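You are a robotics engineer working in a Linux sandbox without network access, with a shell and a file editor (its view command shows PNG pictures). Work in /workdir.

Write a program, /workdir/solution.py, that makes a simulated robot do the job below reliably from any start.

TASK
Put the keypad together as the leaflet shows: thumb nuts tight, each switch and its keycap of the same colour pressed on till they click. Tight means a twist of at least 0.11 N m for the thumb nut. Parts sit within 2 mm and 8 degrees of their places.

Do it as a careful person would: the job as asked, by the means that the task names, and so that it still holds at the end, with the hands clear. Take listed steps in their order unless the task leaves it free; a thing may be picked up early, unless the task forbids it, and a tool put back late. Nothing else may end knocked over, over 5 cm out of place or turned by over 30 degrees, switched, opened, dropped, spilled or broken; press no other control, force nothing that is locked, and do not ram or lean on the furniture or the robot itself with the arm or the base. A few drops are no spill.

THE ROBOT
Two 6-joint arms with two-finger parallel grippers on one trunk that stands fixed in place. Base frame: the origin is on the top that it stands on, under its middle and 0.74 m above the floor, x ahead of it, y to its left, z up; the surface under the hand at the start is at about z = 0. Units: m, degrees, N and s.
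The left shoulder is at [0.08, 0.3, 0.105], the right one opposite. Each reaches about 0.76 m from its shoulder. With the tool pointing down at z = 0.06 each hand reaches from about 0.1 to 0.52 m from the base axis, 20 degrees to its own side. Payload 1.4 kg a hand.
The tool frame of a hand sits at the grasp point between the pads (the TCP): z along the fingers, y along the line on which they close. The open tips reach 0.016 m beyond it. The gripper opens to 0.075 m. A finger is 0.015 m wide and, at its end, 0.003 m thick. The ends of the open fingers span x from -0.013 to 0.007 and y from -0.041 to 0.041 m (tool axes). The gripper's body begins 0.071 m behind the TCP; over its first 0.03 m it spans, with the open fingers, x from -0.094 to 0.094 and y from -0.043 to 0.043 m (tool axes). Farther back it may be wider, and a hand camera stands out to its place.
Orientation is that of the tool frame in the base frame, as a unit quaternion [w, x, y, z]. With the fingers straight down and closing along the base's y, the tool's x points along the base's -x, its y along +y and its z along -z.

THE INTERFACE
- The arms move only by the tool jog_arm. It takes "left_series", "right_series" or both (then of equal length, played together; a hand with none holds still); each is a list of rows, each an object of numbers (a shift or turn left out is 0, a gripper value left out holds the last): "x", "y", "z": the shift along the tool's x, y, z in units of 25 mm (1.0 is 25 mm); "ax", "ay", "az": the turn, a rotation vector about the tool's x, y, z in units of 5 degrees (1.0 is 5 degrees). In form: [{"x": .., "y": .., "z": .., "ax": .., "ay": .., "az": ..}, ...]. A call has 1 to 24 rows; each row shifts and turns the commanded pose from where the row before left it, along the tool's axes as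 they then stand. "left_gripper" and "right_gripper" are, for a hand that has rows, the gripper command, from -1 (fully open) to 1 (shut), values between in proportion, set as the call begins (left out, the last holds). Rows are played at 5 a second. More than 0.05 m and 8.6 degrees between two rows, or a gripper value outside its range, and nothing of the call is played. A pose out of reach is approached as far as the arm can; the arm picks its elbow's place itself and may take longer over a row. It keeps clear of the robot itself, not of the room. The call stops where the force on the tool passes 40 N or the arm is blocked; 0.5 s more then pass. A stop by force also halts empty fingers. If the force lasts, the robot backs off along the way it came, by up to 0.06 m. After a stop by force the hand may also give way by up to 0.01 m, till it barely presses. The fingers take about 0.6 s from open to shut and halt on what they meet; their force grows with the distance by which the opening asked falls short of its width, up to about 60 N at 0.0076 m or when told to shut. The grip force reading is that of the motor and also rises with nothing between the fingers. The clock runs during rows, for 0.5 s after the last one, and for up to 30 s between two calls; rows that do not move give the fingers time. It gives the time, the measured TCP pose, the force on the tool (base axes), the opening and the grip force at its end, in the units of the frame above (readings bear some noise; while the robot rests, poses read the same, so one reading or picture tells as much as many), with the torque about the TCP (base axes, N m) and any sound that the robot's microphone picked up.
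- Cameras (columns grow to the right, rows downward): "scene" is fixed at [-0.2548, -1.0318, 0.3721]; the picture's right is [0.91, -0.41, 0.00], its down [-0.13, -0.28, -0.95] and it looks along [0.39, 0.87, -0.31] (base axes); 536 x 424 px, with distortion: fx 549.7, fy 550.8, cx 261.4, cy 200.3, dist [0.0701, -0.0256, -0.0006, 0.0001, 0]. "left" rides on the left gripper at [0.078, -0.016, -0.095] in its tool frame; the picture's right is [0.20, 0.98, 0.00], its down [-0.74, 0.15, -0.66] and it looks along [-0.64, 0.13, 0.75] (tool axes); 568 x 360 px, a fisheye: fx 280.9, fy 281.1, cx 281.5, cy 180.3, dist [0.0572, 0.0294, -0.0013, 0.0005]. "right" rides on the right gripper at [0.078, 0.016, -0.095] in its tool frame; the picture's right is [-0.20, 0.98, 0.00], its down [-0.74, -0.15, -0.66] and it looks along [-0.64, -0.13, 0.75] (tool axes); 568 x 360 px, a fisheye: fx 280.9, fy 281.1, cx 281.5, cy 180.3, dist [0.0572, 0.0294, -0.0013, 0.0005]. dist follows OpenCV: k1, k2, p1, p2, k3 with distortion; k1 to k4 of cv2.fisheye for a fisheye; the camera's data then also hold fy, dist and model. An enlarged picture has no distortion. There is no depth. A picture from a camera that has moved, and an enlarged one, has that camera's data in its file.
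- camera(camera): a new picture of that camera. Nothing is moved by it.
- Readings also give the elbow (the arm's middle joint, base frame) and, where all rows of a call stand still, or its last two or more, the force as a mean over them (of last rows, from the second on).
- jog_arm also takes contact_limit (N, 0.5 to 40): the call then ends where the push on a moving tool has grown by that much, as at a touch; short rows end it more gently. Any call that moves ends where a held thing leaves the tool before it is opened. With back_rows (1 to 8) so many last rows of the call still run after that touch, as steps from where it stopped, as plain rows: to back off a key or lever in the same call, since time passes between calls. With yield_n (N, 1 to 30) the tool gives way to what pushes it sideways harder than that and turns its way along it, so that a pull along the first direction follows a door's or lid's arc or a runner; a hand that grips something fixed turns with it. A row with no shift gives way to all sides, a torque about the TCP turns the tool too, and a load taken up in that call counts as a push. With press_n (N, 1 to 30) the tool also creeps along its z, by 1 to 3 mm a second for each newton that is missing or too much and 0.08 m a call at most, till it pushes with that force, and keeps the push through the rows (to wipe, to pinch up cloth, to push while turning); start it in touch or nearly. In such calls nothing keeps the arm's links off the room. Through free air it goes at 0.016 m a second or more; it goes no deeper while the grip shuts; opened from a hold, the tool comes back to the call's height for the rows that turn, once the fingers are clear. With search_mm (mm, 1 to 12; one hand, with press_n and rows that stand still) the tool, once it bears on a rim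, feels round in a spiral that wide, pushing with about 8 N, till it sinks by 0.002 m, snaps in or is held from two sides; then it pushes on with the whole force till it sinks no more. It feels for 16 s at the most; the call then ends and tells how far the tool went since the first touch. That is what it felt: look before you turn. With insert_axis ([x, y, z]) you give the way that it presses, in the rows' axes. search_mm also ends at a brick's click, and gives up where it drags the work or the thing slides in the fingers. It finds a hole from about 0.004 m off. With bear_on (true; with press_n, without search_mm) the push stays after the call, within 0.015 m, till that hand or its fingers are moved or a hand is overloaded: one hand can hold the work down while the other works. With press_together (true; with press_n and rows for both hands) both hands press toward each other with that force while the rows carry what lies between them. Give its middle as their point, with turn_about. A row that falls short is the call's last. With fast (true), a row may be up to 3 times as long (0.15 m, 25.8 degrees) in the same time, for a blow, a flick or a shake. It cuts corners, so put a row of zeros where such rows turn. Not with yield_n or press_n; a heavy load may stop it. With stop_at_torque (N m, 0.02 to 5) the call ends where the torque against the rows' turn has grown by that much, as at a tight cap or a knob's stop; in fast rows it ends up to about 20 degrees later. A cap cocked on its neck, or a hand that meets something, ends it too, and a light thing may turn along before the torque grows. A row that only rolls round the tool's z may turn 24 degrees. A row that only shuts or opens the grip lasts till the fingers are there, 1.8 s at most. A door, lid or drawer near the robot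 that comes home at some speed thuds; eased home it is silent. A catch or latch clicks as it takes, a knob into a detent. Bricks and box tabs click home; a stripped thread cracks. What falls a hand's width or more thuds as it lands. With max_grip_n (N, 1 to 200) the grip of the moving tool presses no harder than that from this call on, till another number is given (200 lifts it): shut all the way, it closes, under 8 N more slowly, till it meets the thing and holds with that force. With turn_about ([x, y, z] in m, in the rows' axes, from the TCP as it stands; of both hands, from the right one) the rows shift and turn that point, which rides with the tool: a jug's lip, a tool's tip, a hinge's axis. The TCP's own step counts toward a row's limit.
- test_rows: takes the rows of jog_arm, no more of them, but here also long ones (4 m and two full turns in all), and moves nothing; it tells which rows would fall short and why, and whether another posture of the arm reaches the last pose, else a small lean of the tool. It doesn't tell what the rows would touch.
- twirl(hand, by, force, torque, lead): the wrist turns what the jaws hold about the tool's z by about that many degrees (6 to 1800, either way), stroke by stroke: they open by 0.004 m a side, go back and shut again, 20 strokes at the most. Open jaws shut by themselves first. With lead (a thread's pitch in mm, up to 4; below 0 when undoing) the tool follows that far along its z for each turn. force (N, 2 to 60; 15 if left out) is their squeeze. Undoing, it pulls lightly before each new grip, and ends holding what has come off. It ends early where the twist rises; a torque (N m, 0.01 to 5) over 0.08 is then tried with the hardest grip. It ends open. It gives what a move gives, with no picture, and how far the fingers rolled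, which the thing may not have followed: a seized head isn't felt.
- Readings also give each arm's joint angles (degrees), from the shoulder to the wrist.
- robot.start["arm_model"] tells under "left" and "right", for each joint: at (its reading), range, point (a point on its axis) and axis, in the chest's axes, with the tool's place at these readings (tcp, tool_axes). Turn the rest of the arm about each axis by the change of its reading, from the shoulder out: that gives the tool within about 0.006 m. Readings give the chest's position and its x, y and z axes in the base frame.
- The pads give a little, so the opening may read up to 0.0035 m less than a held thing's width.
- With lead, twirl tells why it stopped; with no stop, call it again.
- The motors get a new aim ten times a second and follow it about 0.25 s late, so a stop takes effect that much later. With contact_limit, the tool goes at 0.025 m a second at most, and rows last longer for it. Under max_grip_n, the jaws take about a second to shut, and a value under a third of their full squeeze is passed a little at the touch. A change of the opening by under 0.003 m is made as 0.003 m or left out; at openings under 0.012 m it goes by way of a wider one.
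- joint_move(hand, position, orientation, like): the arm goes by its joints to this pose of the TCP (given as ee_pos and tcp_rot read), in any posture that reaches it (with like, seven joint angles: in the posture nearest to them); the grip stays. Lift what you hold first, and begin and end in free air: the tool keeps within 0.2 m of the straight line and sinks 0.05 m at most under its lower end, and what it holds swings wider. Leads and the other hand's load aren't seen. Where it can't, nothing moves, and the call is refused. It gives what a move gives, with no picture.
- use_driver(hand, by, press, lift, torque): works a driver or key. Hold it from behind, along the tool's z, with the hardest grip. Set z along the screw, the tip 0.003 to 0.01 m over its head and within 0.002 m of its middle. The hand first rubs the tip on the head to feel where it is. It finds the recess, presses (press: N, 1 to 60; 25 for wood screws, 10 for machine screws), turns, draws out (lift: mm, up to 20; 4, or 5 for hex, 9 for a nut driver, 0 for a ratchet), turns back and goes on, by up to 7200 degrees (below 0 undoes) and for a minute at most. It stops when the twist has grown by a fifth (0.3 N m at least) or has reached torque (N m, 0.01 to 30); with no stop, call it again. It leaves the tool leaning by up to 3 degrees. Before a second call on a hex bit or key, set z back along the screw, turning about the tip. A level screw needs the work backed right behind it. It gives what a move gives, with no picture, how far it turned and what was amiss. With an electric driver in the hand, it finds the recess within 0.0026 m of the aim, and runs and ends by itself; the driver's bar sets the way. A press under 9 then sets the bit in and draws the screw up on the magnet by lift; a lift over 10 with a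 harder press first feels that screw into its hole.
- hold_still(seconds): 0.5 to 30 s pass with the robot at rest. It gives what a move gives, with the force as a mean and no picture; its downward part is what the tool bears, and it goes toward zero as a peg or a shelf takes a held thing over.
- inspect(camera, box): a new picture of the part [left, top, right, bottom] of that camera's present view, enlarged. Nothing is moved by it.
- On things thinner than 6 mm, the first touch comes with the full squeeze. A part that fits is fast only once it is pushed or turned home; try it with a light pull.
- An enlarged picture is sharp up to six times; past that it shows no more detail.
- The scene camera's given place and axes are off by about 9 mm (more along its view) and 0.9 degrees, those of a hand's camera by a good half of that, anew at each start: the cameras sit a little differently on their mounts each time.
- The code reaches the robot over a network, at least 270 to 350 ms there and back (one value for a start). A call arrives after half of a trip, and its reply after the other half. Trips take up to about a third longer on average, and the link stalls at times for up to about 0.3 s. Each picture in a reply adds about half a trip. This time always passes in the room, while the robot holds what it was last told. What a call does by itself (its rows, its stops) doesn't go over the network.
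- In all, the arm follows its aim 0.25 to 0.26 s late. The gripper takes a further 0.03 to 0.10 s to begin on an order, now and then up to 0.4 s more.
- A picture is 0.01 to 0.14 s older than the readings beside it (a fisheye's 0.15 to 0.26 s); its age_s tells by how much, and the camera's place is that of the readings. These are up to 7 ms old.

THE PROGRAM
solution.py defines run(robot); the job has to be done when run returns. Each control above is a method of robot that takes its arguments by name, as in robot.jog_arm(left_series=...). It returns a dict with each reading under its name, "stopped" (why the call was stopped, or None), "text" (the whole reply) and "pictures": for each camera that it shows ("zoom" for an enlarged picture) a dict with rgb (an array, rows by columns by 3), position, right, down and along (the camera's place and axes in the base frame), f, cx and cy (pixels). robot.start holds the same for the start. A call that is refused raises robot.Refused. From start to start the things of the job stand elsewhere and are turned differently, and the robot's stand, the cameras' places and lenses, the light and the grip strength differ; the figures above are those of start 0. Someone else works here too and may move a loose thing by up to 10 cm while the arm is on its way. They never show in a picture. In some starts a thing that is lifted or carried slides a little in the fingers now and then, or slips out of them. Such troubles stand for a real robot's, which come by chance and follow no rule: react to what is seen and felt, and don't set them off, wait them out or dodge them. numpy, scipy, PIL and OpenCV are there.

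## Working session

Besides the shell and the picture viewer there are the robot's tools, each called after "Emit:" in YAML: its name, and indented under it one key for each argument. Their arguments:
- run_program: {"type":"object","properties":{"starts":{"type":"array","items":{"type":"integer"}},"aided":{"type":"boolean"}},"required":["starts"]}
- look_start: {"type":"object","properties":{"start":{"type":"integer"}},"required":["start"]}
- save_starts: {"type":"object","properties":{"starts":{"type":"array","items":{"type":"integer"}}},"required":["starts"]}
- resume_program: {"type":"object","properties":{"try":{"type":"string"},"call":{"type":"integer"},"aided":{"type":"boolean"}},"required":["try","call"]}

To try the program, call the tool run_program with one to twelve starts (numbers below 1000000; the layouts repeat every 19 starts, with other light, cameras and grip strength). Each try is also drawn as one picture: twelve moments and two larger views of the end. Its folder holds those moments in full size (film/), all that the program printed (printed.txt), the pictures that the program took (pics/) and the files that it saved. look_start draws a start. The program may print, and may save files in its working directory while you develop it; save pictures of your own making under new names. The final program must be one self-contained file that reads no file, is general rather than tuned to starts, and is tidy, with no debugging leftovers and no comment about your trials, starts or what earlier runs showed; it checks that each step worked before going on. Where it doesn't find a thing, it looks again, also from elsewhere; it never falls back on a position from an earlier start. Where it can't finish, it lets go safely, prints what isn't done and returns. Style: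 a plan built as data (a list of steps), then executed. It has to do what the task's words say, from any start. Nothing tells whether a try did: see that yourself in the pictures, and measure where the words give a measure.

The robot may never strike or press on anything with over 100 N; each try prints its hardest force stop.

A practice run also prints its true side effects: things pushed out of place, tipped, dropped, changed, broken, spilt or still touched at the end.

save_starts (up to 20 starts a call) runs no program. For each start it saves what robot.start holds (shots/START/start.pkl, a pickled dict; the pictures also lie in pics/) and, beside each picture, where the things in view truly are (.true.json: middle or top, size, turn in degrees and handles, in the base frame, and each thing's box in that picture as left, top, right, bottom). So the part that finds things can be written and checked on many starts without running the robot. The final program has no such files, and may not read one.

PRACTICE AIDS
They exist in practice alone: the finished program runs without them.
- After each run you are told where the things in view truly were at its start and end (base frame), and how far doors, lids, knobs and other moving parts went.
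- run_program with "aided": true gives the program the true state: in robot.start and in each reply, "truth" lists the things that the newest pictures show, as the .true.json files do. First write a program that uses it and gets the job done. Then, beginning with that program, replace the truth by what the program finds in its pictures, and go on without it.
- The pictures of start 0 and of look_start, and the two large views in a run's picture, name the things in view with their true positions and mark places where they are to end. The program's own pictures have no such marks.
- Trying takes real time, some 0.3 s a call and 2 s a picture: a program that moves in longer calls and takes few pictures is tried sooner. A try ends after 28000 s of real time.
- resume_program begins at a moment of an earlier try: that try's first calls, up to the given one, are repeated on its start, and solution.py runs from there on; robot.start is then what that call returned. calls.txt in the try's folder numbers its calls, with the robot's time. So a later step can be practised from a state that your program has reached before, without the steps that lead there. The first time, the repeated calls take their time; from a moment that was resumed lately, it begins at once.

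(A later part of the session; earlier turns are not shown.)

```bash
cd /workdir && cat src/e_arm.py
```

```text
# ---------------------------------------------------------------- the arms

class Trouble(Exception):
    """A step went wrong in a way that may be mended by trying again."""


DOWN = np.diag([-1.0, 1, -1])
WIDEST = 0.075
TIP = 0.016
STILL = {"z": 0}

# What the readings miss, as a mean and a spread: the joints' zeros (degrees), the sag of five joints,
# a turn (degrees) and a shift (mm) of the arm's foot, and a turn and a shift of the hand.
ERROR_MEAN = np.array([0, 0.2, 0.3, -1, 0, 0, 0.15, -0.08, 0.71, 0.83, 1.26, 0, -1.45, 0,
                       0, 0, 0, 0, 0, 0, 0, 0, 0])
ERROR_SPREAD = np.array([0.35, 0.3, 0.3, 3.5, 2.5, 3, 0.03, 0.06, 0.1, 0.1, 0.3, 0.25, 0.2, 0.25,
                         4, 4, 2, 0.2, 0.2, 0.5, 1.5, 0.8, 0.6])


def eye_of(picture):
    axes = np.transpose([picture["right"], picture["down"], picture["along"]])
    return pose(Rotation.from_matrix(axes).as_matrix(), picture["position"])


def row_between(A, B):
    step = inv(A) @ B
    values = np.r_[step[:3, 3] / 0.025, rotvec(step[:3, :3]) / DEG / 5]
    return dict(zip(("x", "y", "z", "ax", "ay", "az"), values.tolist()))


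class HandView(View):
    """A picture from a hand's camera, placed by the arm's readings."""

    def __init__(self, picture, arm):
        super().__init__(picture, None)
        self.arm, self.read, self.q, self.carried = arm, arm.read, arm.q, arm.carried()
        self.refresh()

    def refresh(self):
        """Take up what has since been learnt about the arm's errors."""
        self.tool = self.arm.corrected(self.read, self.q)
        self.eye, self.hiders = self.tool @ self.arm.mount, [(shape, self.tool @ T) for shape, T in self.carried]

    def empty_handed(self):
        """The same view with the fingers alone taken to hide things."""
        view = copy.copy(self)
        view.hiders, view.cues = self.hiders[:1], {}
        return view


class Link:
    """The robot, its newest readings, and whether the last thing that it heard was a part clicking home."""

    def __init__(self, robot):
        self.robot, self.readings, self.clicked = robot, dict(robot.start), False

    def call(self, control, **arguments):
        try:
            reply = getattr(self.robot, control)(**arguments)
        except self.robot.Refused as refusal:
            raise Trouble(f"{control} was refused: {refusal}") from None
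        self.readings.update(reply)
        for sound in re.findall("snap|click|pop", " ".join(re.findall("^heard.*", reply["text"], re.MULTILINE))):
            self.clicked = sound != "pop"
        return reply


class Arm:
    """One arm. Its poses are corrected for what the readings miss, unless they are called read."""

    def __init__(self, link, name):
        start = link.robot.start
        self.link, self.name, self.side = link, name, 1 if name == "left" else -1
        self.chain = Chain(start["arm_model"][name], np.array(start["chest position"]))
        self.lens = start["pictures"][name]
        self.stated_mount = self.mount = inv(self.read) @ eye_of(self.lens)
        self.errors, self._at_start = ERROR_MEAN.copy(), 0.0
        self._at_start = self.leverage(self.chain.at)[:3, :14]
        self.part, self.grip, self.grip_score = None, None, 0.0
        self.mount_known, self.parking, self.barred = False, self.q, []
        self.blind_spot = cover(self.camera(), [(jaws(13), self.pose)], 14)

    # ---- readings

    @property
    def read(self):
        w, x, y, z = self.link.readings[self.name + "_tcp_rot"]
        return pose(Rotation.from_quat([x, y, z, w]).as_matrix(), self.link.readings[self.name + "_ee_pos"])

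    @property
    def q(self):
        return np.array(self.link.readings[self.name + "_joint angles"])[JOINTS]

    @property
    def opening(self):
        return self.link.readings[self.name + "_grip_width"]

    @property
    def force(self):
        return np.array(self.link.readings[self.name + "_ft_force"])

    @property
    def twist(self):
        """The torque on the tool about the vertical."""
        return self.link.readings[self.name + "_torque"][2]

    @property
    def pose(self):
        return self.corrected(self.read, self.q)

    def station(self, azimuth, radius, height, roll=0):
        """A pose with the tool pointing down; angles count outward, away from the other arm."""
        around = rot(Z * self.side * azimuth * DEG)
        return pose(rot(Z * self.side * roll * DEG) @ around @ DOWN, self.chain.foot + around @ (radius, 0, height))

    def leverage(self, q):
        """How each of the errors shifts and turns the tool at these joint angles."""
        T, points, axes = self.chain.frames(q)
        p, R, same, none = T[:3, 3], T[:3, :3], np.eye(3), np.zeros((3, 3))
        joints = np.vstack([np.cross(axes, p - points).T, axes.T]) * DEG
        load = 10 * (np.cross(apply(T, (-0.03, 0, -0.09)) - points, -Z) * axes).sum(1)
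        columns = np.hstack([joints, (joints * load)[:, 1:],
                             np.vstack([np.cross(same, p - self.chain.foot).T, same]) * DEG,
                             np.vstack([same, none]) * MM, np.vstack([none, R]) * DEG, np.vstack([R, none]) * MM])
        columns[:3, :14] -= self._at_start
        return columns

    def corrected(self, read, q):
        error = self.leverage(q) @ self.errors
        return pose(rot(error[3:]) @ read[:3, :3], read[:3, 3] + error[:3])

    def to_read(self, T, q):
        """What the readings are when the tool is at T, with the joints near q."""
        error = self.leverage(q) @ self.errors
        return pose(rot(-error[3:]) @ T[:3, :3], T[:3, 3] - error[:3])

    def joints(self, T, margin=3.0):
        """Joint angles that bring the tool to T, or None."""
        q = self.chain.solve(T, margin - 12)
        for last in (margin - 3, margin):
            q = q if q is None else self.chain.solve(self.to_read(T, q), last)
        return q

    # ---- motion

    def play(self, rows, may_stop=False, **options):
        """Play rows. A stop is a trouble unless it may stop; then it tells whether it did."""
        for first in range(0, len(rows), 24):
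            reply = self.link.call("jog_arm", **{self.name + "_series": rows[first:first + 24]}, **options)
            if reply["stopped"] and may_stop:
                return True
            if reply["stopped"]:
                raise Trouble(f"the {self.name} arm was {reply['stopped']}")
        return False

    def trace(self, poses, rest=0, **options):
        """Go through these read poses, taking the first one for where the tool stands."""
        return self.play([row_between(*pair) for pair in zip(poses, poses[1:])] + [STILL] * rest, **options)

    def aim(self, T):
        """The read pose that brings the tool to T."""
        q = self.joints(T, -3)
        if q is None:
            raise Trouble(f"a pose is out of the {self.name} arm's reach")
        return self.to_read(T, q)

    def move(self, T, step=0.02, **options):
        """Go straight toward a pose, by as much as the readings say is missing."""
        start, goal = self.read, self.aim(T)
        distance, degrees = gap(start, goal)
        count = int(max(distance / step, degrees / 6)) + 1
        return self.trace([blend(start, goal, k / count) for k in range(count + 1)], **options)

    def settle(self, T, within=0.9 * MM, tries=4):
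        """Go to a pose and mend what the joints' friction leaves over."""
        owed = np.zeros(3)
        for count in range(tries):
            self.move(T, rest=1)
            distance, degrees = gap(self.pose, T)
            owed += (T - self.pose)[:3, 3] * (count > 0)
            if (distance < within and degrees < within / MM) or norm(owed) > 4 * MM:
                break

    def path(self, postures):
        """Read poses along the way by the joints from here through these postures."""
        poses, step = [self.chain.forward(self.q)], 0.03 if self.part else 0.045
        for a, b in zip([self.q] + postures, postures):
            for count in itertools.count(int(np.abs(b - a).max() / 12) + 1):
                leg = [self.chain.forward(a + (b - a) * k / count) for k in range(count + 1)]
                if np.all(np.max([gap(*pair) for pair in zip(leg, leg[1:])], 0) < (step, 8.4)):
                    break
            poses += leg[1:]
        return poses

    def shortfalls(self, poses):
        """For each step through these read poses, whether the robot finds it out of reach or against its body."""
        poses = [poses[round(k)] for k in np.linspace(0, len(poses) - 1, min(len(poses), 25))]
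        rows = [row_between(*pair) for pair in zip(poses, poses[1:])]
        text = self.link.call("test_rows", **{self.name + "_series": rows})["text"]
        short = re.findall(r"\d+", text.partition("fall short")[2].partition("(")[0])
        return [str(number + 1) in short for number in range(len(rows))]

    def cramped(self, T):
        """Whether the tool is near the robot's own body at T."""
        return min(norm((T[:3, 3] - self.chain.foot)[:2]), norm(T[:2, 3])) < 0.21

    def is_barred(self, q):
        return any(np.abs(q - other).max() < 3 for other in self.barred)

    def allowed(self, T):
        """Whether the robot lets the tool go to T. It is asked where its body is near."""
        q = self.joints(T, -3)
        if q is None or self.is_barred(q):
            return False
        if self.cramped(T) and self.shortfalls(self.path([self.drawn_in(q[0], 0.26, q[5]), q]))[-1]:
            self.barred.append(q)
        return not self.is_barred(q)

    def drawn_in(self, base, radius, roll):
        """The posture with these angles of the base and the roll that has the tool raised and at this radius."""
        bent = self.chain.solve(self.station(0, radius, 0.13), -np.inf).clip(self.chain.low + 2, self.chain.high - 2)
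        return np.r_[base, bent[1:5], roll]

    def rise(self, height):
        """Go up by this much, swinging in where the arm can't go straight up."""
        goal = raised(self.pose, height)
        if self.joints(goal, 1) is None:
            self.trace(self.path([self.chain.lifted(self.q, height)]), rest=1)
        else:
            self.settle(goal, 0.2 * height, 3)

    def open(self, width):
        self.play([STILL], **{self.name + "_gripper": 1 - 2 * min(width / WIDEST, 1)})

    def shut(self, force):
        self.play([STILL] * 2, max_grip_n=force, **{self.name + "_gripper": 1})

    def press(self, force, rows):
        """Push straight down with this force."""
        self.play([STILL] * rows, press_n=force, insert_axis=(-self.read[2, :3]).tolist())

    # ---- the hand's camera

    def camera(self, T=None):
        return View(self.lens, (self.pose if T is None else T) @ self.mount)

    def carried(self):
        """The shapes that ride with the tool, each with its pose in the tool frame."""
        return [(jaws(round(self.opening / MM)), np.eye(4))] + ([(self.part.shape, self.grip)] if self.part else [])

    def overlooks(self, T, points):
        """How well these points of the table would show from a tool pose, from 0 to 1."""
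        camera = self.camera(T)
        pixels = camera.project(points)
        clear = cv2.remap(np.uint8(~self.blind_spot), np.float32(pixels), None, cv2.INTER_NEAREST)
        distance = np.linalg.norm(points - camera.eye[:3, 3], axis=-1)
        return clear * camera.inside(pixels, 18) * np.clip((0.56 - distance) / 0.18, 0, 1)

    def look(self, points=None, margin=0.0):
        """A picture: the whole view, or the part of it that shows these points with a margin (m)."""
        if points is None:
            return HandView(self.link.call("camera", camera=self.name)["pictures"][self.name], self)
        camera, points = self.camera(), np.atleast_2d(points)
        pixels = camera.project(points).clip(0, camera.size)
        half = np.ptp(pixels, axis=0).max() / 2 + margin * camera.scale(points.mean(0))
        half = int(np.clip(half, 47, camera.size[1] // 2))
        middle = ((pixels.min(0) + pixels.max(0)) / 2).clip(half, camera.size - half).astype(int)
        box = [*(middle - half).tolist(), *(middle + half).tolist()]
        return HandView(self.link.call("inspect", camera=self.name, box=box)["pictures"]["zoom"], self)

    def find_mount(self):
        """Find where the camera truly sits, from the outlines of the fingers."""
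        self.open(0.07)
        views = [self.look(apply(self.pose, (0, y, 0.006)), 0.024) for y in (-0.035, 0.035)]
        for view in views:
            view.eye = self.stated_mount
        shape, prior = jaws(round(self.opening / MM, 1)), (np.eye(4), (0.008,) * 3, (0.4,) * 3)
        best = Fit(np.eye(4))
        for offset in sorted(itertools.product(range(-12, 13, 3), range(-12, 13, 3), range(-24, 25, 8)), key=norm):
            start = pose(p=self.stated_mount[:3, :3] @ offset * MM)
            best = max(best, fit_shape(views, shape, start, (5, 3, 1.5, 0.8, 0.4), prior=prior), key=score_of)
            if best.score > 0.7:
                break
        if best.score > 0.6:
            self.mount, self.mount_known = inv(best.T) @ self.stated_mount, True


class Calibration:
    """Learns both arms' errors from things that are seen more than once, lie level or at a known height."""

    def __init__(self, arms):
        self.arms, self.sightings, self.places = arms, [], {}

    def add(self, view, fit, middle, key, height=None):
        """A fit of the thing known as key, with its middle in its own frame; with a height, it lies level there."""
        to_tool = inv(view.tool)
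        point, R = apply(fit.T, middle), to_tool[:3, :3]
        self.places.setdefault(key, point)
        ray = (point - view.eye[:3, 3]) * (0.1 * norm(point - view.eye[:3, 3]) if height is None else 0.004)
        spread = R @ (4 * fit.cov[:3, :3] + np.eye(3) * (0.8 * MM) ** 2 + np.outer(ray, ray)) @ R.T
        tilt = np.inf if height is None else np.sqrt(2 * np.trace(fit.cov[3:5, 3:5]) + (0.3 * DEG) ** 2)
        self.sightings.append((view.arm, view.read, view.arm.leverage(view.q), key, apply(to_tool, point),
                               R @ fit.T[:3, 2], np.linalg.inv(np.linalg.cholesky(spread)), tilt,
                               None if height is None else height + middle[2]))
        for _ in range(2):
            self._adjust()

    def _adjust(self):
        count = len(ERROR_MEAN)
        spot = {key: 2 * count + 3 * k for k, key in enumerate(self.places)}
        H = np.diag(np.r_[np.tile(ERROR_SPREAD ** -2, 2), np.ones(3 * len(spot))])
        g = np.zeros(len(H))
        g[:2 * count] = np.concatenate([(ERROR_MEAN - arm.errors) / ERROR_SPREAD ** 2 for arm in self.arms])
        for arm, read, leverage, key, point, up, whiten, tilt, height in self.sightings:
            error = leverage @ arm.errors
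            R = rot(error[3:]) @ read[:3, :3]
            lever, up, whiten = R @ point, R @ up, whiten @ R.T
            place, moves = read[:3, 3] + error[:3] + lever, leverage[:3] + np.cross(leverage[3:].T, lever).T
            J, miss = np.zeros((6, count + 3)), np.zeros(6)
            J[:3], miss[:3] = whiten @ np.c_[moves, -np.eye(3)], whiten @ (self.places[key] - place)
            J[3:5, :count], miss[3:5] = np.cross(leverage[3:].T, up).T[:2] / tilt, -up[:2] / tilt
            if height is not None:
                J[5, :count], miss[5] = moves[2] / MM, (height - place[2]) / MM
            trust = 1 / (1 + np.repeat([norm(miss[:3]), norm(miss[3:5]), miss[5]], (3, 2, 1)) ** 2 / 9)
            index = np.r_[self.arms.index(arm) * count + np.arange(count), spot[key] + np.arange(3)]
            H[np.ix_(index, index)] += J.T @ (J * trust[:, None])
            g[index] += J.T @ (trust * miss)
        step = np.linalg.solve(H, g)
        for k, arm in enumerate(self.arms):
            arm.errors += step[k * count:(k + 1) * count]
        for key, first in spot.items():
            self.places[key] = self.places[key] + step[first:first + 3]
```

```bash
cd /workdir && cat src/c_fit.py; cat src/a_geom.py
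```

```text
# ---------------------------------------------------------------- pictures and pose fitting

class View:
    """A picture with its lens and the camera's pose (eye) in the base frame."""

    def __init__(self, picture, eye):
        self.rgb = np.ascontiguousarray(picture["rgb"]) if "rgb" in picture else None
        self.eye = eye
        self.f = np.array([picture["f"], picture.get("fy", picture["f"])])
        self.c = np.array([picture["cx"], picture["cy"]])
        self.lens = picture.get("model") if "dist" in picture else None
        self.dist = np.asarray(picture.get("dist", ()), float)
        self.cues, self.smoothed, self.colours = {}, {}, None

    @property
    def size(self):
        return np.array(self.rgb.shape[1::-1])

    def project(self, points):
        """Pixels of points of the base frame."""
        P = apply(inv(self.eye), points)
        if self.lens == "fisheye":
            r = np.hypot(P[..., 0], P[..., 1]) + 1e-12
            a = np.arctan2(r, P[..., 2])
            bent = a * np.polyval(np.r_[self.dist[::-1], 1], np.minimum(a, 1.5) ** 2)
            return P[..., :2] * (bent / r)[..., None] * self.f + self.c
        flat = P[..., :2] / np.maximum(P[..., 2:], 1e-3)
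        if self.lens:
            r2 = np.minimum((flat ** 2).sum(-1, keepdims=True), 1.0)
            flat = flat * (1 + self.dist[0] * r2 + self.dist[1] * r2 ** 2)
        return flat * self.f + self.c

    def rays(self, pixels):
        """Directions, in the base frame, in which these pixels look."""
        flat = ((np.asarray(pixels, float) - self.c) / self.f).reshape(-1, 1, 2)
        if self.lens:
            lens = cv2.fisheye if self.lens == "fisheye" else cv2
            flat = lens.undistortPoints(flat, np.eye(3), self.dist)
        rays = unit(np.c_[flat.reshape(-1, 2), np.ones(len(flat))]) @ self.eye[:3, :3].T
        return rays.reshape(np.shape(pixels)[:-1] + (3,))

    def on_level(self, pixels, z):
        """Where the rays of these pixels meet the level z."""
        rays = self.rays(pixels)
        reach = (z - self.eye[2, 3]) / np.minimum(rays[..., 2:], -1e-3)
        return self.eye[:3, 3] + rays * reach

    def inside(self, pixels, margin=0):
        return np.all((pixels >= margin) & (pixels <= self.size - 1 - margin), axis=-1)

    def scale(self, point):
        """Pixels per metre at a point."""
        return self.f[0] / max(apply(inv(self.eye), point)[2], 0.01)

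    def channels(self, blur):
        """Brightness, two colour differences and the cue pictures, smoothed."""
        key = blur, tuple(map(id, self.cues.values()))
        if key not in self.smoothed:
            r, g, b = self.rgb.astype(np.float32).transpose(2, 0, 1)
            layers = [(r + g + b) / 3, 0.8 * (r - g), 0.7 * ((r + g) / 2 - b), *self.cues.values()]
            self.smoothed[key] = [cv2.GaussianBlur(np.float32(a), (0, 0), blur) for a in layers]
        return self.smoothed[key]


@dataclass
class Fit:
    """A fitted pose, the share of its visible edges that were found, and its uncertainty."""
    T: np.ndarray
    score: float = 0.0
    seen: float = 0.0
    cov: np.ndarray = field(default_factory=lambda: np.eye(6))


def score_of(fit):
    return fit.score


def visible_edges(view, shape, T, hiders):
    """Indices of the shape's edge points that show in the view, and which of them are outline."""
    eye = apply(inv(T), view.eye[:3, 3])
    toward = unit(eye - shape.points)
    f1, f2 = (toward * shape.n1).sum(1), (toward * shape.n2).sum(1)
    outline = (f1 > 0) != (f2 > 0)
    shown = outline | (~shape.smooth & (f1 > 0.05) & (f2 > 0.05))
    shown &= np.abs((toward * shape.tangents).sum(1)) < 0.97
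    index = np.flatnonzero(shown & view.inside(view.project(apply(T, shape.points)), 4))
    index = index[~shape.hides(eye, shape.points[index])]
    for other, where in hiders:
        back = inv(where)
        index = index[~other.hides(apply(back, view.eye[:3, 3]), apply(back @ T, shape.points[index]))]
    return index, outline[index] | shape.painted[index]


def edge_profiles(view, shape, T, index, outline, reach, use_cues):
    """Edge strength across each edge point: its pixel, the normal, the offsets and the strengths."""
    P = apply(T, shape.points[index])
    pixel = view.project(P)
    along = unit(view.project(P + 1e-4 * shape.tangents[index] @ T[:3, :3].T) - pixel)
    across = along[:, ::-1] * (1, -1)
    outward = view.project(P + 1e-4 * shape.out[index] @ T[:3, :3].T) - pixel
    across *= np.where((across * outward).sum(1) < 0, -1, 1)[:, None]
    stride = 1.0 if reach <= 12 else 2.0 if reach <= 30 else 3.0
    offsets = np.arange(-np.ceil(reach / stride) - 2, np.ceil(reach / stride) + 3) * stride
    grid = pixel[:, None] + offsets[None, :, None] * across[:, None]
    grids = [np.float32(grid + k * 1.5 * stride * along[:, None]) for k in (-1, 0, 1)]
    layers = view.channels(0.8 * stride)[:None if use_cues else 3]
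    values = np.array([sum(cv2.remap(a, g, None, cv2.INTER_LINEAR, borderMode=cv2.BORDER_REPLICATE)
                           for g in grids) / 3 for a in layers])
    drop = values[:, :, :-2] - values[:, :, 2:]
    level = values[0].mean(1, keepdims=True) + 25
    strength = np.sqrt((drop[:3] ** 2).sum(0)) / level
    cue = np.where(outline, shape.cue[index], "")
    for name, sign in (("light", 1), ("dark", -1)):
        strength[cue == name] *= sign * drop[0][cue == name] > 0
    for name, fall in zip(view.cues if use_cues else (), drop[3:]):
        strength[cue == name] = 0.6 * fall[cue == name].clip(0)
    return pixel, across, offsets[1:-1], strength


def edge_peaks(offsets, strength):
    """Local maxima of the profiles: their places to a fraction of a pixel and their weights."""
    left, middle, right = strength[:, :-2], strength[:, 1:-1], strength[:, 2:]
    peak = (middle >= left) & (middle > right) & (middle > 0.02)
    fraction = 0.5 * (left - right) / np.minimum(left - 2 * middle + right, -1e-9)
    place = offsets[1:-1] + (offsets[1] - offsets[0]) * fraction.clip(-0.5, 0.5)
    return place, np.where(peak, middle ** 2 / (middle ** 2 + 0.06 ** 2), 0)


def fit_shape(views, shape, T, reaches, hiders=(), prior=None):
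    """Draw the shape onto the edges in the views, searching so far (mm) round by round.

    prior is (pose, spreads of x, y, z in m, spreads of the turns about them in degrees).
    """
    T0, spread_p, spread_r = prior or (T, (0.03,) * 3, (30,) * 3)
    stiffness = np.diag(1 / np.r_[spread_p, np.multiply(spread_r, DEG)] ** 2)
    result, seen_at = Fit(T), None
    for reach_mm in reaches:
        if seen_at is None or np.abs(apply(T - seen_at, shape.corners)).max() > np.ptp(shape.corners) / 50:
            seen_at, edges = T, [visible_edges(view, shape, T, hiders) for view in views]
        found = []
        for view, (index, outline) in zip(views, edges):
            if len(index):
                scale = view.scale(apply(T, shape.points[index].mean(0)))
                reach = float(np.clip(reach_mm * MM * scale, 2.5, 75))
                pixel, across, *profiles = edge_profiles(view, shape, T, index, outline, reach, reach > 5)
                found.append((view, index, reach, pixel, across, *edge_peaks(*profiles)))
        if not found:
            return Fit(T)
        for sharpness in (0.6, 0.45, 0.33, 0.25):
            centre = apply(T, shape.middle)
            H, hits, total = stiffness.copy(), 0.0, 0.0
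            g = stiffness @ np.r_[apply(T0, shape.middle) - centre, rotvec(T0[:3, :3] @ T[:3, :3].T)]
            for view, index, reach, pixel, across, place, merit in found:
                P = apply(T, shape.points[index])
                miss = place - ((view.project(P) - pixel) * across).sum(1)[:, None]
                width = max(reach * sharpness, 0.8)
                best = np.arange(len(P)), (merit * np.exp(-0.5 * (miss / (1.5 * width)) ** 2)).argmax(1)
                miss, weight = miss[best], shape.weight[index]
                pull = weight * merit[best] / (1 + (miss / width) ** 2) ** 2 / max(width, 1.5) ** 2
                C = apply(inv(view.eye), P)
                grad = across * view.f / C[:, 2:]
                grad = np.c_[grad, -(grad * C[:, :2]).sum(1) / C[:, 2]] @ view.eye[:3, :3].T
                J = np.c_[grad, np.cross(P - centre, grad)]
                H += J.T @ (J * pull[:, None])
                g += J.T @ (pull * miss)
                hits += weight @ (merit[best] * np.exp(-0.5 * (miss / 1.5) ** 2))
                total += weight.sum()
            step = np.linalg.solve(H, g)
            T = pose(p=centre + step[:3]) @ pose(rot(step[3:])) @ pose(p=-centre) @ T
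        result = Fit(T, hits / total, total, np.linalg.inv(H))
    return result


def cover(view, placed, margin=0):
    """Which pixels the given shapes, each with its pose, cover."""
    mask = np.zeros(view.size[::-1], np.uint8)
    for shape, T in placed:
        for solid in shape.solids:
            corners = apply(T, solid[2])
            points = np.vstack([corners, ((corners[:, None] + corners) / 2).reshape(-1, 3)]) if view.lens else corners
            cv2.fillConvexPoly(mask, cv2.convexHull(np.int32(view.project(points).clip(-3000, 3000))), 1)
    return cv2.dilate(mask, np.ones((2 * margin + 1,) * 2, np.uint8)) > 0


def overhead(view, centre, half, grain):
    """The view's picture as if its camera looked straight down, at grain metres a pixel."""
    height, count = view.eye[2, 3] - centre[2], int(2 * half / grain)
    corner = (view.eye[:2, 3] - centre[:2]) * (1, -1) / grain + (count - 1) / 2
    flat = View({"f": height / grain, "cx": corner[0], "cy": corner[1]},
                pose(np.diag([1.0, -1, -1]), view.eye[:3, 3]))
    points = flat.on_level(np.stack(np.meshgrid(np.arange(count), np.arange(count)), -1), centre[2])
    pixels = view.project(points)
    blur = 0.4 * grain * view.scale(centre)
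    source = cv2.GaussianBlur(view.rgb, (0, 0), blur) if blur > 0.6 else view.rgb
    flat.rgb = cv2.remap(source, np.float32(pixels), None, cv2.INTER_LINEAR, borderMode=cv2.BORDER_REPLICATE)
    clear = np.uint8(~cover(view, view.hiders, 3))
    flat.valid = (cv2.remap(clear, np.float32(pixels), None, cv2.INTER_NEAREST) > 0) & view.inside(pixels, 3)
    return flat


def edge_field(flat, blur):
    """Edge directions as complex numbers of twice their angle, faint edges counting less."""
    layers = flat.channels(0.8)[:3]
    total = sum((cv2.Sobel(a, -1, 1, 0) + 1j * cv2.Sobel(a, -1, 0, 1)) ** 2 for a in layers)
    total = total / (4 * (cv2.GaussianBlur(layers[0], (0, 0), 3) + 25)) ** 2
    total = np.complex64(total / (np.abs(total) + 0.07 ** 2) * flat.valid)
    pairs = total.view(np.float32).reshape(total.shape + (2,))
    return cv2.GaussianBlur(pairs, (0, 0), blur)


def match_shape(flat, shape, T, turns, allowed, count=4):
    """The likeliest poses of a level shape in an overhead view, with its middle on an allowed pixel."""
    index, _ = visible_edges(flat, shape, T, ())
    P, centre = apply(T, shape.points[index]), apply(T, shape.middle)
    middle = flat.project(centre)
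    places = (flat.project(P) - middle) @ (1, 1j)
    across = (flat.project(P + 1e-4 * shape.tangents[index] @ T[:3, :3].T) - middle) @ (1, 1j) - places
    across = -across ** 2 / np.abs(across) ** 2 * shape.weight[index] / shape.weight[index].sum()
    field_ = edge_field(flat, 1.2)
    spectrum = cv2.dft(field_)
    size = len(field_)
    found = []
    for degrees, scale in itertools.product(turns, (0.88, 0.94, 1.0, 1.06, 1.13)):
        spin = np.exp(-1j * degrees * DEG)
        spots = places * spin * scale
        template = np.zeros((size, size), np.complex64)
        np.add.at(template, (np.rint(spots.imag).astype(int) % size, np.rint(spots.real).astype(int) % size),
                  across * spin ** 2)
        product = cv2.mulSpectrums(spectrum, cv2.dft(template.view(np.float32).reshape(size, size, 2)), 0,
                                   conjB=True)
        scores = cv2.idft(product, flags=cv2.DFT_SCALE)[..., 0] * allowed
        for _ in range(2):
            _, score, _, pixel = cv2.minMaxLoc(scores)
            cv2.circle(scores, pixel, 4, 0, -1)
            level = flat.eye[2, 3] - (flat.eye[2, 3] - centre[2]) / scale
            found.append((score, pose(p=flat.on_level(pixel, level)) @ turn(Z, degrees) @ pose(p=-centre) @ T))
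    best = []
    for score, T in sorted(found, key=lambda item: -item[0]):
        pixel = flat.project(apply(T, shape.middle))
        if all(norm(pixel - other) > 4 or gap(T, B)[1] > 20 for _, B, other in best):
            best.append((score, T, pixel))
            if len(best) == count:
                break
    return [T for score, T, _ in best if score > 0]
import contextlib
import copy
import functools
import heapq
import itertools
import re
from dataclasses import dataclass, field

import cv2
import numpy as np
from scipy.spatial import ConvexHull
from scipy.spatial.distance import cdist
from scipy.spatial.transform import Rotation

MM = 0.001
DEG = np.pi / 180
X, Y, Z = np.eye(3)


# ---------------------------------------------------------------- geometry

def rot(vector):
    """Rotation matrix of a rotation vector."""
    return cv2.Rodrigues(np.asarray(vector, float))[0]


def rotvec(matrix):
    return Rotation.from_matrix(matrix).as_rotvec()


def pose(R=None, p=(0, 0, 0)):
    T = np.eye(4)
    if R is not None:
        T[:3, :3] = R
    T[:3, 3] = p
    return T


def shift(x=0.0, y=0.0, z=0.0):
    return pose(p=(x, y, z))


def turn(axis, degrees):
    return pose(rot(np.asarray(axis, float) * degrees * DEG))


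def inv(T):
    return pose(T[:3, :3].T, -T[:3, :3].T @ T[:3, 3])


def apply(T, points):
    return np.asarray(points, float) @ T[:3, :3].T + T[:3, 3]


def unit(v):
    v = np.asarray(v, float)
    return v / np.maximum(np.linalg.norm(v, axis=-1, keepdims=True), 1e-12)


def norm(v):
    return float(np.linalg.norm(v))


def angle(a, b):
    """Angle between two directions, in degrees."""
    return float(np.arccos(np.clip(unit(a) @ unit(b), -1, 1)) / DEG)


def heading(v):
    return float(np.arctan2(v[1], v[0]) / DEG)


def wrap(degrees, period=360.0):
    return (degrees + period / 2) % period - period / 2


def swing(a, b):
    """The shortest rotation that takes direction a to direction b."""
    axis = np.cross(unit(a), unit(b))
    if norm(axis) < 1e-9:
        axis = np.cross(a, X if abs(unit(a)[0]) < 0.9 else Y)
    return rot(unit(axis) * angle(a, b) * DEG)


def gap(A, B):
    """Distance (m) and angle (degrees) between two poses."""
    return norm(A[:3, 3] - B[:3, 3]), norm(rotvec(A[:3, :3].T @ B[:3, :3])) / DEG


def blend(A, B, share):
    w = rotvec(A[:3, :3].T @ B[:3, :3])
    return pose(A[:3, :3] @ rot(w * share), A[:3, 3] + share * (B[:3, 3] - A[:3, 3]))


def raised(T, dz):
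    return shift(z=dz) @ T


def at_height(T, z):
    return raised(T, z - T[2, 3])
```

```bash
cd /workdir && cat src/h_plan.py
```

```text
# ---------------------------------------------------------------- choosing grasps and places

@dataclass(frozen=True)
class Handling:
    """How a kind of part is held and seated. Lengths are in mm."""
    width: float            # between the fingers
    tip: float              # height of the finger tips on the part
    squeeze: float          # in N
    seat: float = 0.0       # height of its seat in the case
    rim: float = 0.0        # how far over its seat it stops when it is askew
    rest: float = 0.0       # how far over its seat it stops when it is in
    play: float = 0.0       # how far to the side it may be and still go in
    offsets: tuple = (0,)   # where along it the fingers may hold it, the better places first
    sideways: tuple = ()    # where on its axis it is held when it lies on its side, and how far the tips go past that

    @property
    def opening(self):
        return (self.width + 12) * MM


HANDLING = {"case": Handling(53, 3.0, 50),
            "board": Handling(30, -1.2, 40, 15.25, 1.2, 0.0, 0.6, (30, 18, 45, -18, -30, -45)),
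            "plate": Handling(34, -1.0, 40, 18.0, 11.6, 0.0, 0.65, (30, 18, 45, -18, -30, -45, 76, -76)),
            "nut": Handling(18, 4.0, 45, 22.0, 7.6, 5.2, 0.45, sideways=(6.5, 4.5)),
            "switch": Handling(16, 6.2, 30, 17.3, 4.9, 1.0, 0.55, sideways=(5.5, -2.0)),
            "keycap": Handling(18, 1.5, 40, 28.7, 4.8, 1.2, 0.55, sideways=(4.0, -1.5))}
PAD = np.array([1.2, 0, 14]) * MM
TIPS = np.array([(-3.7, 0, 16), (7, 0, 16)]) * MM
LEANS, EASY_LEANS = (-42, 31), (-37, 25)
SKEWS, CANTS = (0, 14, -14, 27, -27), (0, 10, -10, 18, -18)
UPRIGHT = 20
STAND_OFF = 0.045
DETOUR = 30.0


@dataclass(frozen=True)
class Grasp:
    """A way to hold a part: the hand's turn about the part's z, its lean about the closing line, its place along it.

    Where there is no room for that, the hand is skewed or canted, and the part turns to the pads as they shut.
    """
    kind: str
    yaw: float = 0
    lean: float = 0
    offset: float = 0
    skew: float = 0
    cant: float = 0

    @property
    def drawback(self):
        askew = abs(self.skew) / 3 + abs(self.cant) / 1.5
        return 0.6 * HANDLING[self.kind].offsets.index(self.offset) + (DETOUR + askew if askew else 0)

    def T(self):
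        T = turn(Z, self.yaw) @ shift(-self.offset * MM) @ pose(DOWN)
        if abs(self.lean) > 48:
            height, past = np.multiply(HANDLING[self.kind].sideways, MM)
            T = T @ turn(Y, self.lean) @ turn(Z, self.skew) @ turn(X, self.cant) @ shift(-PAD[0], 0, past - TIP)
            return raised(T, height)
        T = T @ turn(Z, self.skew) @ turn(X, self.cant) @ turn(Y, self.lean) @ pose(p=-PAD)
        return raised(T, HANDLING[self.kind].tip * MM / (1 + abs(self.cant) / 10) - apply(T, TIPS)[:, 2].min())

    def on(self, P):
        """The tool's pose for a part at P, with the hand and its finger tips kept off what the part lies on."""
        T, shape = P @ self.T, SHAPES[self.kind]
        T = T @ pose(p=PAD) @ turn(Y, np.clip(lean_of(T), *LEANS) - lean_of(T)) @ pose(p=-PAD)
        tips = apply(T, [tip + side * HANDLING[self.kind].opening / 2 * Y for tip in TIPS for side in (-1, 1)])
        ground = apply(P, shape.corners)[:, 2].min()
        if self.kind == "board" or (self.kind == "plate" and ground > TRAY + 0.004):
            ground -= 0.003
        return raised(T, max(ground + 0.8 * MM - tips[:, 2].min(), 0))


@functools.lru_cache(None)
def grasps(kind, askew=False):
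    """The ways to hold a part: the square ones, or all."""
    if kind in LARGE:
        return [Grasp(kind, *way) for way in itertools.product((0, 180), range(-36, 25, 12), HANDLING[kind].offsets)]
    yaws, leans = range(0, 360, 30 if kind == "nut" else 90), range(-180, 180, 6)
    skews, cants = SKEWS if askew and kind != "nut" else (0,), CANTS if askew else (0,)
    return [Grasp(kind, *way) for way in itertools.product(yaws, leans, (0,), skews, cants)]


def resting(thing):
    """The thing's pose, set level where it is nearly so; a tilted nut gets its y level."""
    R = thing.T[:3, :3]
    if angle(R[:, 2], Z) < (2 if thing.kind in LARGE else 8):
        R = swing(R[:, 2], Z) @ R
    elif thing.kind == "nut":
        R = R @ rot(Z * wrap(heading(R[2]), 180) * DEG)
    return pose(R, thing.middle - R @ thing.shape.middle)


def lean_of(T):
    """How far a tool is leant about its closing line, in degrees; below 0 its camera is lowered."""
    return heading((-T[2, 2], T[2, 0]))


def too_steep(lean):
    """By how many degrees a lean goes beyond those that leave the hand well clear of the table."""
    return abs(lean - np.clip(lean, *EASY_LEANS))


def softness(arm, T):
    """A cost for fine work at T: the farther the arm reaches, the less exact and the less firm it is."""
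    return (max(norm((T[:3, 3] - arm.chain.foot)[:2]) - 0.33, 0) / 0.03) ** 2


def load_points(shape, grip):
    """Points all over a held part, in the tool frame."""
    low, high = shape.corners.min(0), shape.corners.max(0)
    along = np.linspace(low[0], high[0], 2 + int((high[0] - low[0]) / 0.03))
    return apply(grip, list(itertools.product(along, (low[1], high[1]), (low[2],))) + [(0, 0, high[2])])


def cost_of(option):
    return option[0]


def site_of(step):
    return shift(step.x * MM, 0, HANDLING[step.kind].seat * MM)


class Planner:
    """Chooses which arm takes a part how, how it goes onto its seat and where it is put down on the way."""

    def __init__(self, room, things):
        self.room, self.arms, self.things, self.case = room, room.arms, things, things[0]
        self.margin, self.failed = 0.03, []

    def space(self, without=()):
        without = [*without, *(arm.part for arm in self.arms)]
        if self.case in without:
            without += [thing for thing in self.things if thing.site is not None]
        return Space(self.room, [thing for thing in self.things if thing.found and thing not in without], self.margin)

    def on_floor(self, thing):
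        """The thing's resting pose, no lower than the table or tray under it."""
        P = resting(thing)
        return raised(P, max(min(self.room.floor[cells(thing.middle)], TRAY) - thing.lowest(P), 0))

    def seating_space(self):
        return self.space([thing for thing in self.things if thing.site is not None])

    @staticmethod
    def arc(space, arm, N):
        """The cost of turning a nut at N, the hand's first and last turn about it in a stroke, and its poses."""
        turns = heading(N[:3, 3] - arm.chain.foot) - heading(N[:3, 0]) + np.arange(110, -111, -10)
        poses = [raised(N @ Grasp("nut", degrees).T, 0.004) for degrees in turns]
        costs = [space.cost(arm, [T], 0.03) for T in poses]
        cost, first, last = min((max(costs[k:k + count + 1]) + 0.6 * (17 - count), k, k + count)
                                for count in range(7, 18) for k in range(len(turns) - count))
        return cost, turns[first], turns[last], poses[first:last + 1]

    def ending(self, space, arm, step, grip, C):
        """The cost of seating a part that is held so, with the case at C, its best site and the tool's poses there."""
        handling, site, best = HANDLING[step.kind], site_of(step), (np.inf, None, [])
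        if step.kind == "nut":
            if angle(grip[:3, 2], -Z) > 8:
                return best
            cost, first, _, stroke = self.arc(space, arm, C @ site)
            turns = [first - heading(-inv(grip)[:3, 0])] * int(cost < np.inf)
        else:
            cost, turns, stroke = 0.0, range(0, 360, SYMMETRY[step.kind]), None
        for seat in (site @ turn(Z, degrees) for degrees in turns):
            tool = seat @ inv(grip)
            too_deep = site[2, 3] + (handling.tip - 2.5) * MM - apply(tool, TIPS)[:, 2].min()
            across = step.kind == "nut" or abs(tool[1, 1]) > 0.98
            if across and too_deep < 0 and LEANS[0] < lean_of(tool) < LEANS[1] - 2:
                poses = [raised(C @ tool, height * MM) for height in (handling.rest, handling.rim + 15)]
                total = cost + space.cost(arm, poses, handling.opening) + 0.12 * abs(lean_of(tool))
                total += softness(arm, poses[0]) * (0.3 if step.kind in LARGE else 1) + 20 * tool[0, 0] * site[0, 3]
                best = min(best, (total, seat, stroke or poses[:1]), key=cost_of)
        return best

    def endings(self, step, C, space=None):
        """A function that tells the cost of seating the step's part for an arm and a grasp."""
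        space = space or self.seating_space()

        @functools.lru_cache(None)
        def cost(arm, yaw, lean, offset):
            grip = inv(Grasp(step.kind, yaw, lean, offset).T)
            return self.ending(space, arm, step, grip, C)[0] if lean % 12 == 0 and -40 < lean < 30 else np.inf

        return lambda arm, grasp: cost(arm, grasp.yaw * (step.kind == "board"), grasp.lean, grasp.offset)

    def least(self, step, C, space=None):
        """The least cost of seating the step's part."""
        endings = self.endings(step, C, space)
        ways = itertools.product((0, 180), range(-24, 13, 12), HANDLING[step.kind].offsets[::4])
        return min(endings(arm, Grasp(step.kind, *way)) for way in ways for arm in self.arms)

    def ranked(self, space, P, options, onward, limit=np.inf):
        """These (arm, grasp) options for a part at P with their costs, counting what comes after; cheapest first."""
        def rest_of(arm, grasp):
            T = grasp.on(P)
            tried = sum(other is arm and np.all(np.less(gap(T, B), (0.015, 15))) for other, B in self.failed)
            return 6 * tried + space.cost(arm, [T, T @ shift(z=-STAND_OFF)], HANDLING[grasp.kind].opening)

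        stages = (lambda arm, grasp: np.inf if arm.chain.solve(P @ grasp.T, -10) is None else 0, onward, rest_of)
        queue = []
        for number, (arm, grasp) in enumerate(options):
            R = P[:3, :3] @ grasp.T[:3, :3]
            if abs(R[2, 1]) < 0.42 and LEANS[0] < lean_of(R) < LEANS[1]:
                cost = 0.06 * abs(lean_of(R)) + too_steep(lean_of(R)) + 25 * abs(R[2, 1]) + grasp.drawback
                heapq.heappush(queue, (cost, number, 0, arm, grasp))
        while queue and queue[0][0] < limit:
            cost, number, stage, arm, grasp = heapq.heappop(queue)
            if stage == len(stages):
                yield cost, arm, grasp
            else:
                heapq.heappush(queue, (cost + stages[stage](arm, grasp), number, stage + 1, arm, grasp))

    def best_grasp(self, space, P, options, onward, limit=np.inf):
        return next(self.ranked(space, P, options, onward, limit), (limit, None, None))

    def onward(self, step):
        """A function that tells the cost of all that follows a grasp: seating the part, or putting it down first."""
        endings, detour = self.endings(step, self.case.T), DETOUR * (1 + (step.kind in LARGE))
        return lambda arm, grasp: min(endings(arm, grasp), detour + 0.25 * too_steep(grasp.lean))

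    def choices(self, step, things):
        """The ways to take one of these things for a step, as (thing, arm, grasp), the better ones first."""
        options, onward = list(itertools.product(self.arms, grasps(step.kind, True))), self.onward(step)

        def ways(thing):
            for cost, arm, grasp in self.ranked(self.space([thing]), self.on_floor(thing), options, onward):
                yield cost, (thing, arm, grasp)

        return (way for _, way in heapq.merge(*map(ways, things), key=cost_of))

    def free_spots(self, space, arms):
        """Places on the bare table, those first that lie well for these arms."""
        points = GROUND[::6, ::6][space.clearance[::6, ::6] > 0.022]
        costs = sum((np.linalg.norm(points - arm.chain.foot, axis=1) - 0.28) ** 2 / 0.005 for arm in arms)
        costs += 60 * np.maximum(0.05 - space.clearance[cells(points)], 0) + 20 * np.maximum(0.12 - points[:, 0], 0)
        spots = []
        for point in points[np.argsort(costs)][:400]:
            if all(norm(point - other) > 0.03 for other in spots):
                spots.append(point)
        return spots

    def put_down_pose(self, arm, step):
        """Where the held part is put down: as near upright as the hand allows, and ready for the next grasp."""
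        shape, kind, space, onward = arm.part.shape, arm.part.kind, self.space(), self.onward(step)
        options = sorted(itertools.product(self.arms, grasps(kind)), key=lambda option: onward(*option))
        lean, hand, load = lean_of(inv(arm.grip)), pose(inv(arm.grip)[:3, :3]), load_points(shape, arm.grip)
        spots = self.free_spots(space, {arm, options[0][0]})[:5 if kind in SMALL else 40]
        best = (np.inf, None)
        for share in (1, 0.7, 0.3):
            tilt = np.clip(lean, *np.multiply(EASY_LEANS, share)) - lean
            for spot, yaw in itertools.product(spots, range(0, 360, 30)):
                T = turn(Z, yaw) @ hand @ turn(Y, tilt)
                lowest = min(apply(T @ arm.grip, shape.corners)[:, 2].min(), apply(T, TIPS)[:, 2].min() - 0.8 * MM)
                T = pose(p=(spot - apply(T @ arm.grip, shape.middle)) * (1, 1, 0) - lowest * Z) @ T
                if space.clearance[cells(apply(T, load))].min() > 0.008:
                    dragged = pose(p=(T @ arm.grip)[:3, 2] * (-0.025, -0.025, 0)) @ T
                    cost = space.cost(arm, [T, raised(T, 0.025), dragged], HANDLING[kind].opening) + 0.2 * abs(tilt)
                    if cost < best[0]:
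                        cost += self.best_grasp(space, pose(p=spot) @ turn(Z, yaw), options[:24], onward, 3 * DETOUR)[0]
                        best = min(best, (cost, T), key=cost_of)
            if best[0] < DETOUR:
                break
        if best[1] is None:
            raise Trouble(f"there is no room to put the {arm.part} down")
        return best[1] @ arm.grip

    def hardship(self, steps, C, limit):
        """The cost of the hardest small and the hardest large part with the case at C, up to a limit."""
        space, worst = self.space([self.case]), [0.0, 0.0]
        for step in steps:
            thing, large = next(thing for thing in self.things if thing.kind == step.kind), step.kind in LARGE
            cost = self.least(step, C, space)
            if large and thing.found and cost < limit:
                options, endings = itertools.product(self.arms, grasps(step.kind)), self.endings(step, C, space)
                cost = self.best_grasp(self.space([thing]), self.on_floor(thing), options, endings, cost + DETOUR)[0]
            worst[large] = max(worst[large], cost)
            if sum(worst) >= limit:
                return limit
        return sum(worst)

    def case_moves(self, space):
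        """Free places near the case's own, each with the cost of moving it there; the cheapest first."""
        C, found = resting(self.case), []
        flat = at_height(pose(swing(C[:3, 2], Z) @ C[:3, :3], C[:3, 3]), C[2, 3] * (angle(C[:3, 2], Z) < 3))
        footprint = np.mgrid[-100:101:5, -26:27:4, 0:1].reshape(3, -1).T * MM
        for x, y, yaw in itertools.product(*[np.arange(-90, 91, 15)] * 2, range(-60, 61, 12)):
            goal = shift(x * MM, y * MM) @ flat @ turn(Z, yaw)
            clearance = space.clearance[cells(apply(goal, footprint))].min() / MM
            size = np.hypot(x, y) / 4 + abs(yaw) / 3 + DETOUR * (np.hypot(x, y) > 45 or abs(yaw) > 25)
            if clearance > 9:
                found.append((size + (max(30 - clearance, 0) / 4) ** 2, goal))
        return sorted(found, key=cost_of)

    def case_move(self, steps):
        """The least move of the case that brings these steps well within reach: arm, grasp and pose, or None."""
        C, space = resting(self.case), self.space([self.case])
        steps = [step for step in steps if step is steps[0] or step.kind in LARGE or abs(step.x) > HOLES[-2]]
        steps.sort(key=lambda step: step.kind != "nut")
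        small = [step for step in steps if step.kind in SMALL]
        best = self.hardship(steps, C, 6 * DETOUR) if angle(C[:3, 2], Z) < 3 else 6 * DETOUR, None
        for size, goal in self.case_moves(space) if best[0] > 1.3 * DETOUR else ():
            if size + 10 > best[0]:
                break
            cost = size + self.hardship(steps, goal, best[0] - size)
            if cost < best[0] and any(self.hardship(small, shift(x * MM, y * MM) @ goal, BLOCKED) == BLOCKED
                                      for x, y in ((7, 0), (-7, 0), (0, 7), (0, -7))):
                cost += DETOUR / 2
            if cost < best[0]:
                def onward(arm, grasp):
                    return space.cost(arm, [grasp.on(goal), raised(grasp.on(goal), 0.025)], HANDLING["case"].opening)
                _, arm, grasp = self.best_grasp(space, C, itertools.product(self.arms, grasps("case")), onward)
                best = (cost, (arm, grasp, goal)) if arm else best
        return best[1]
```

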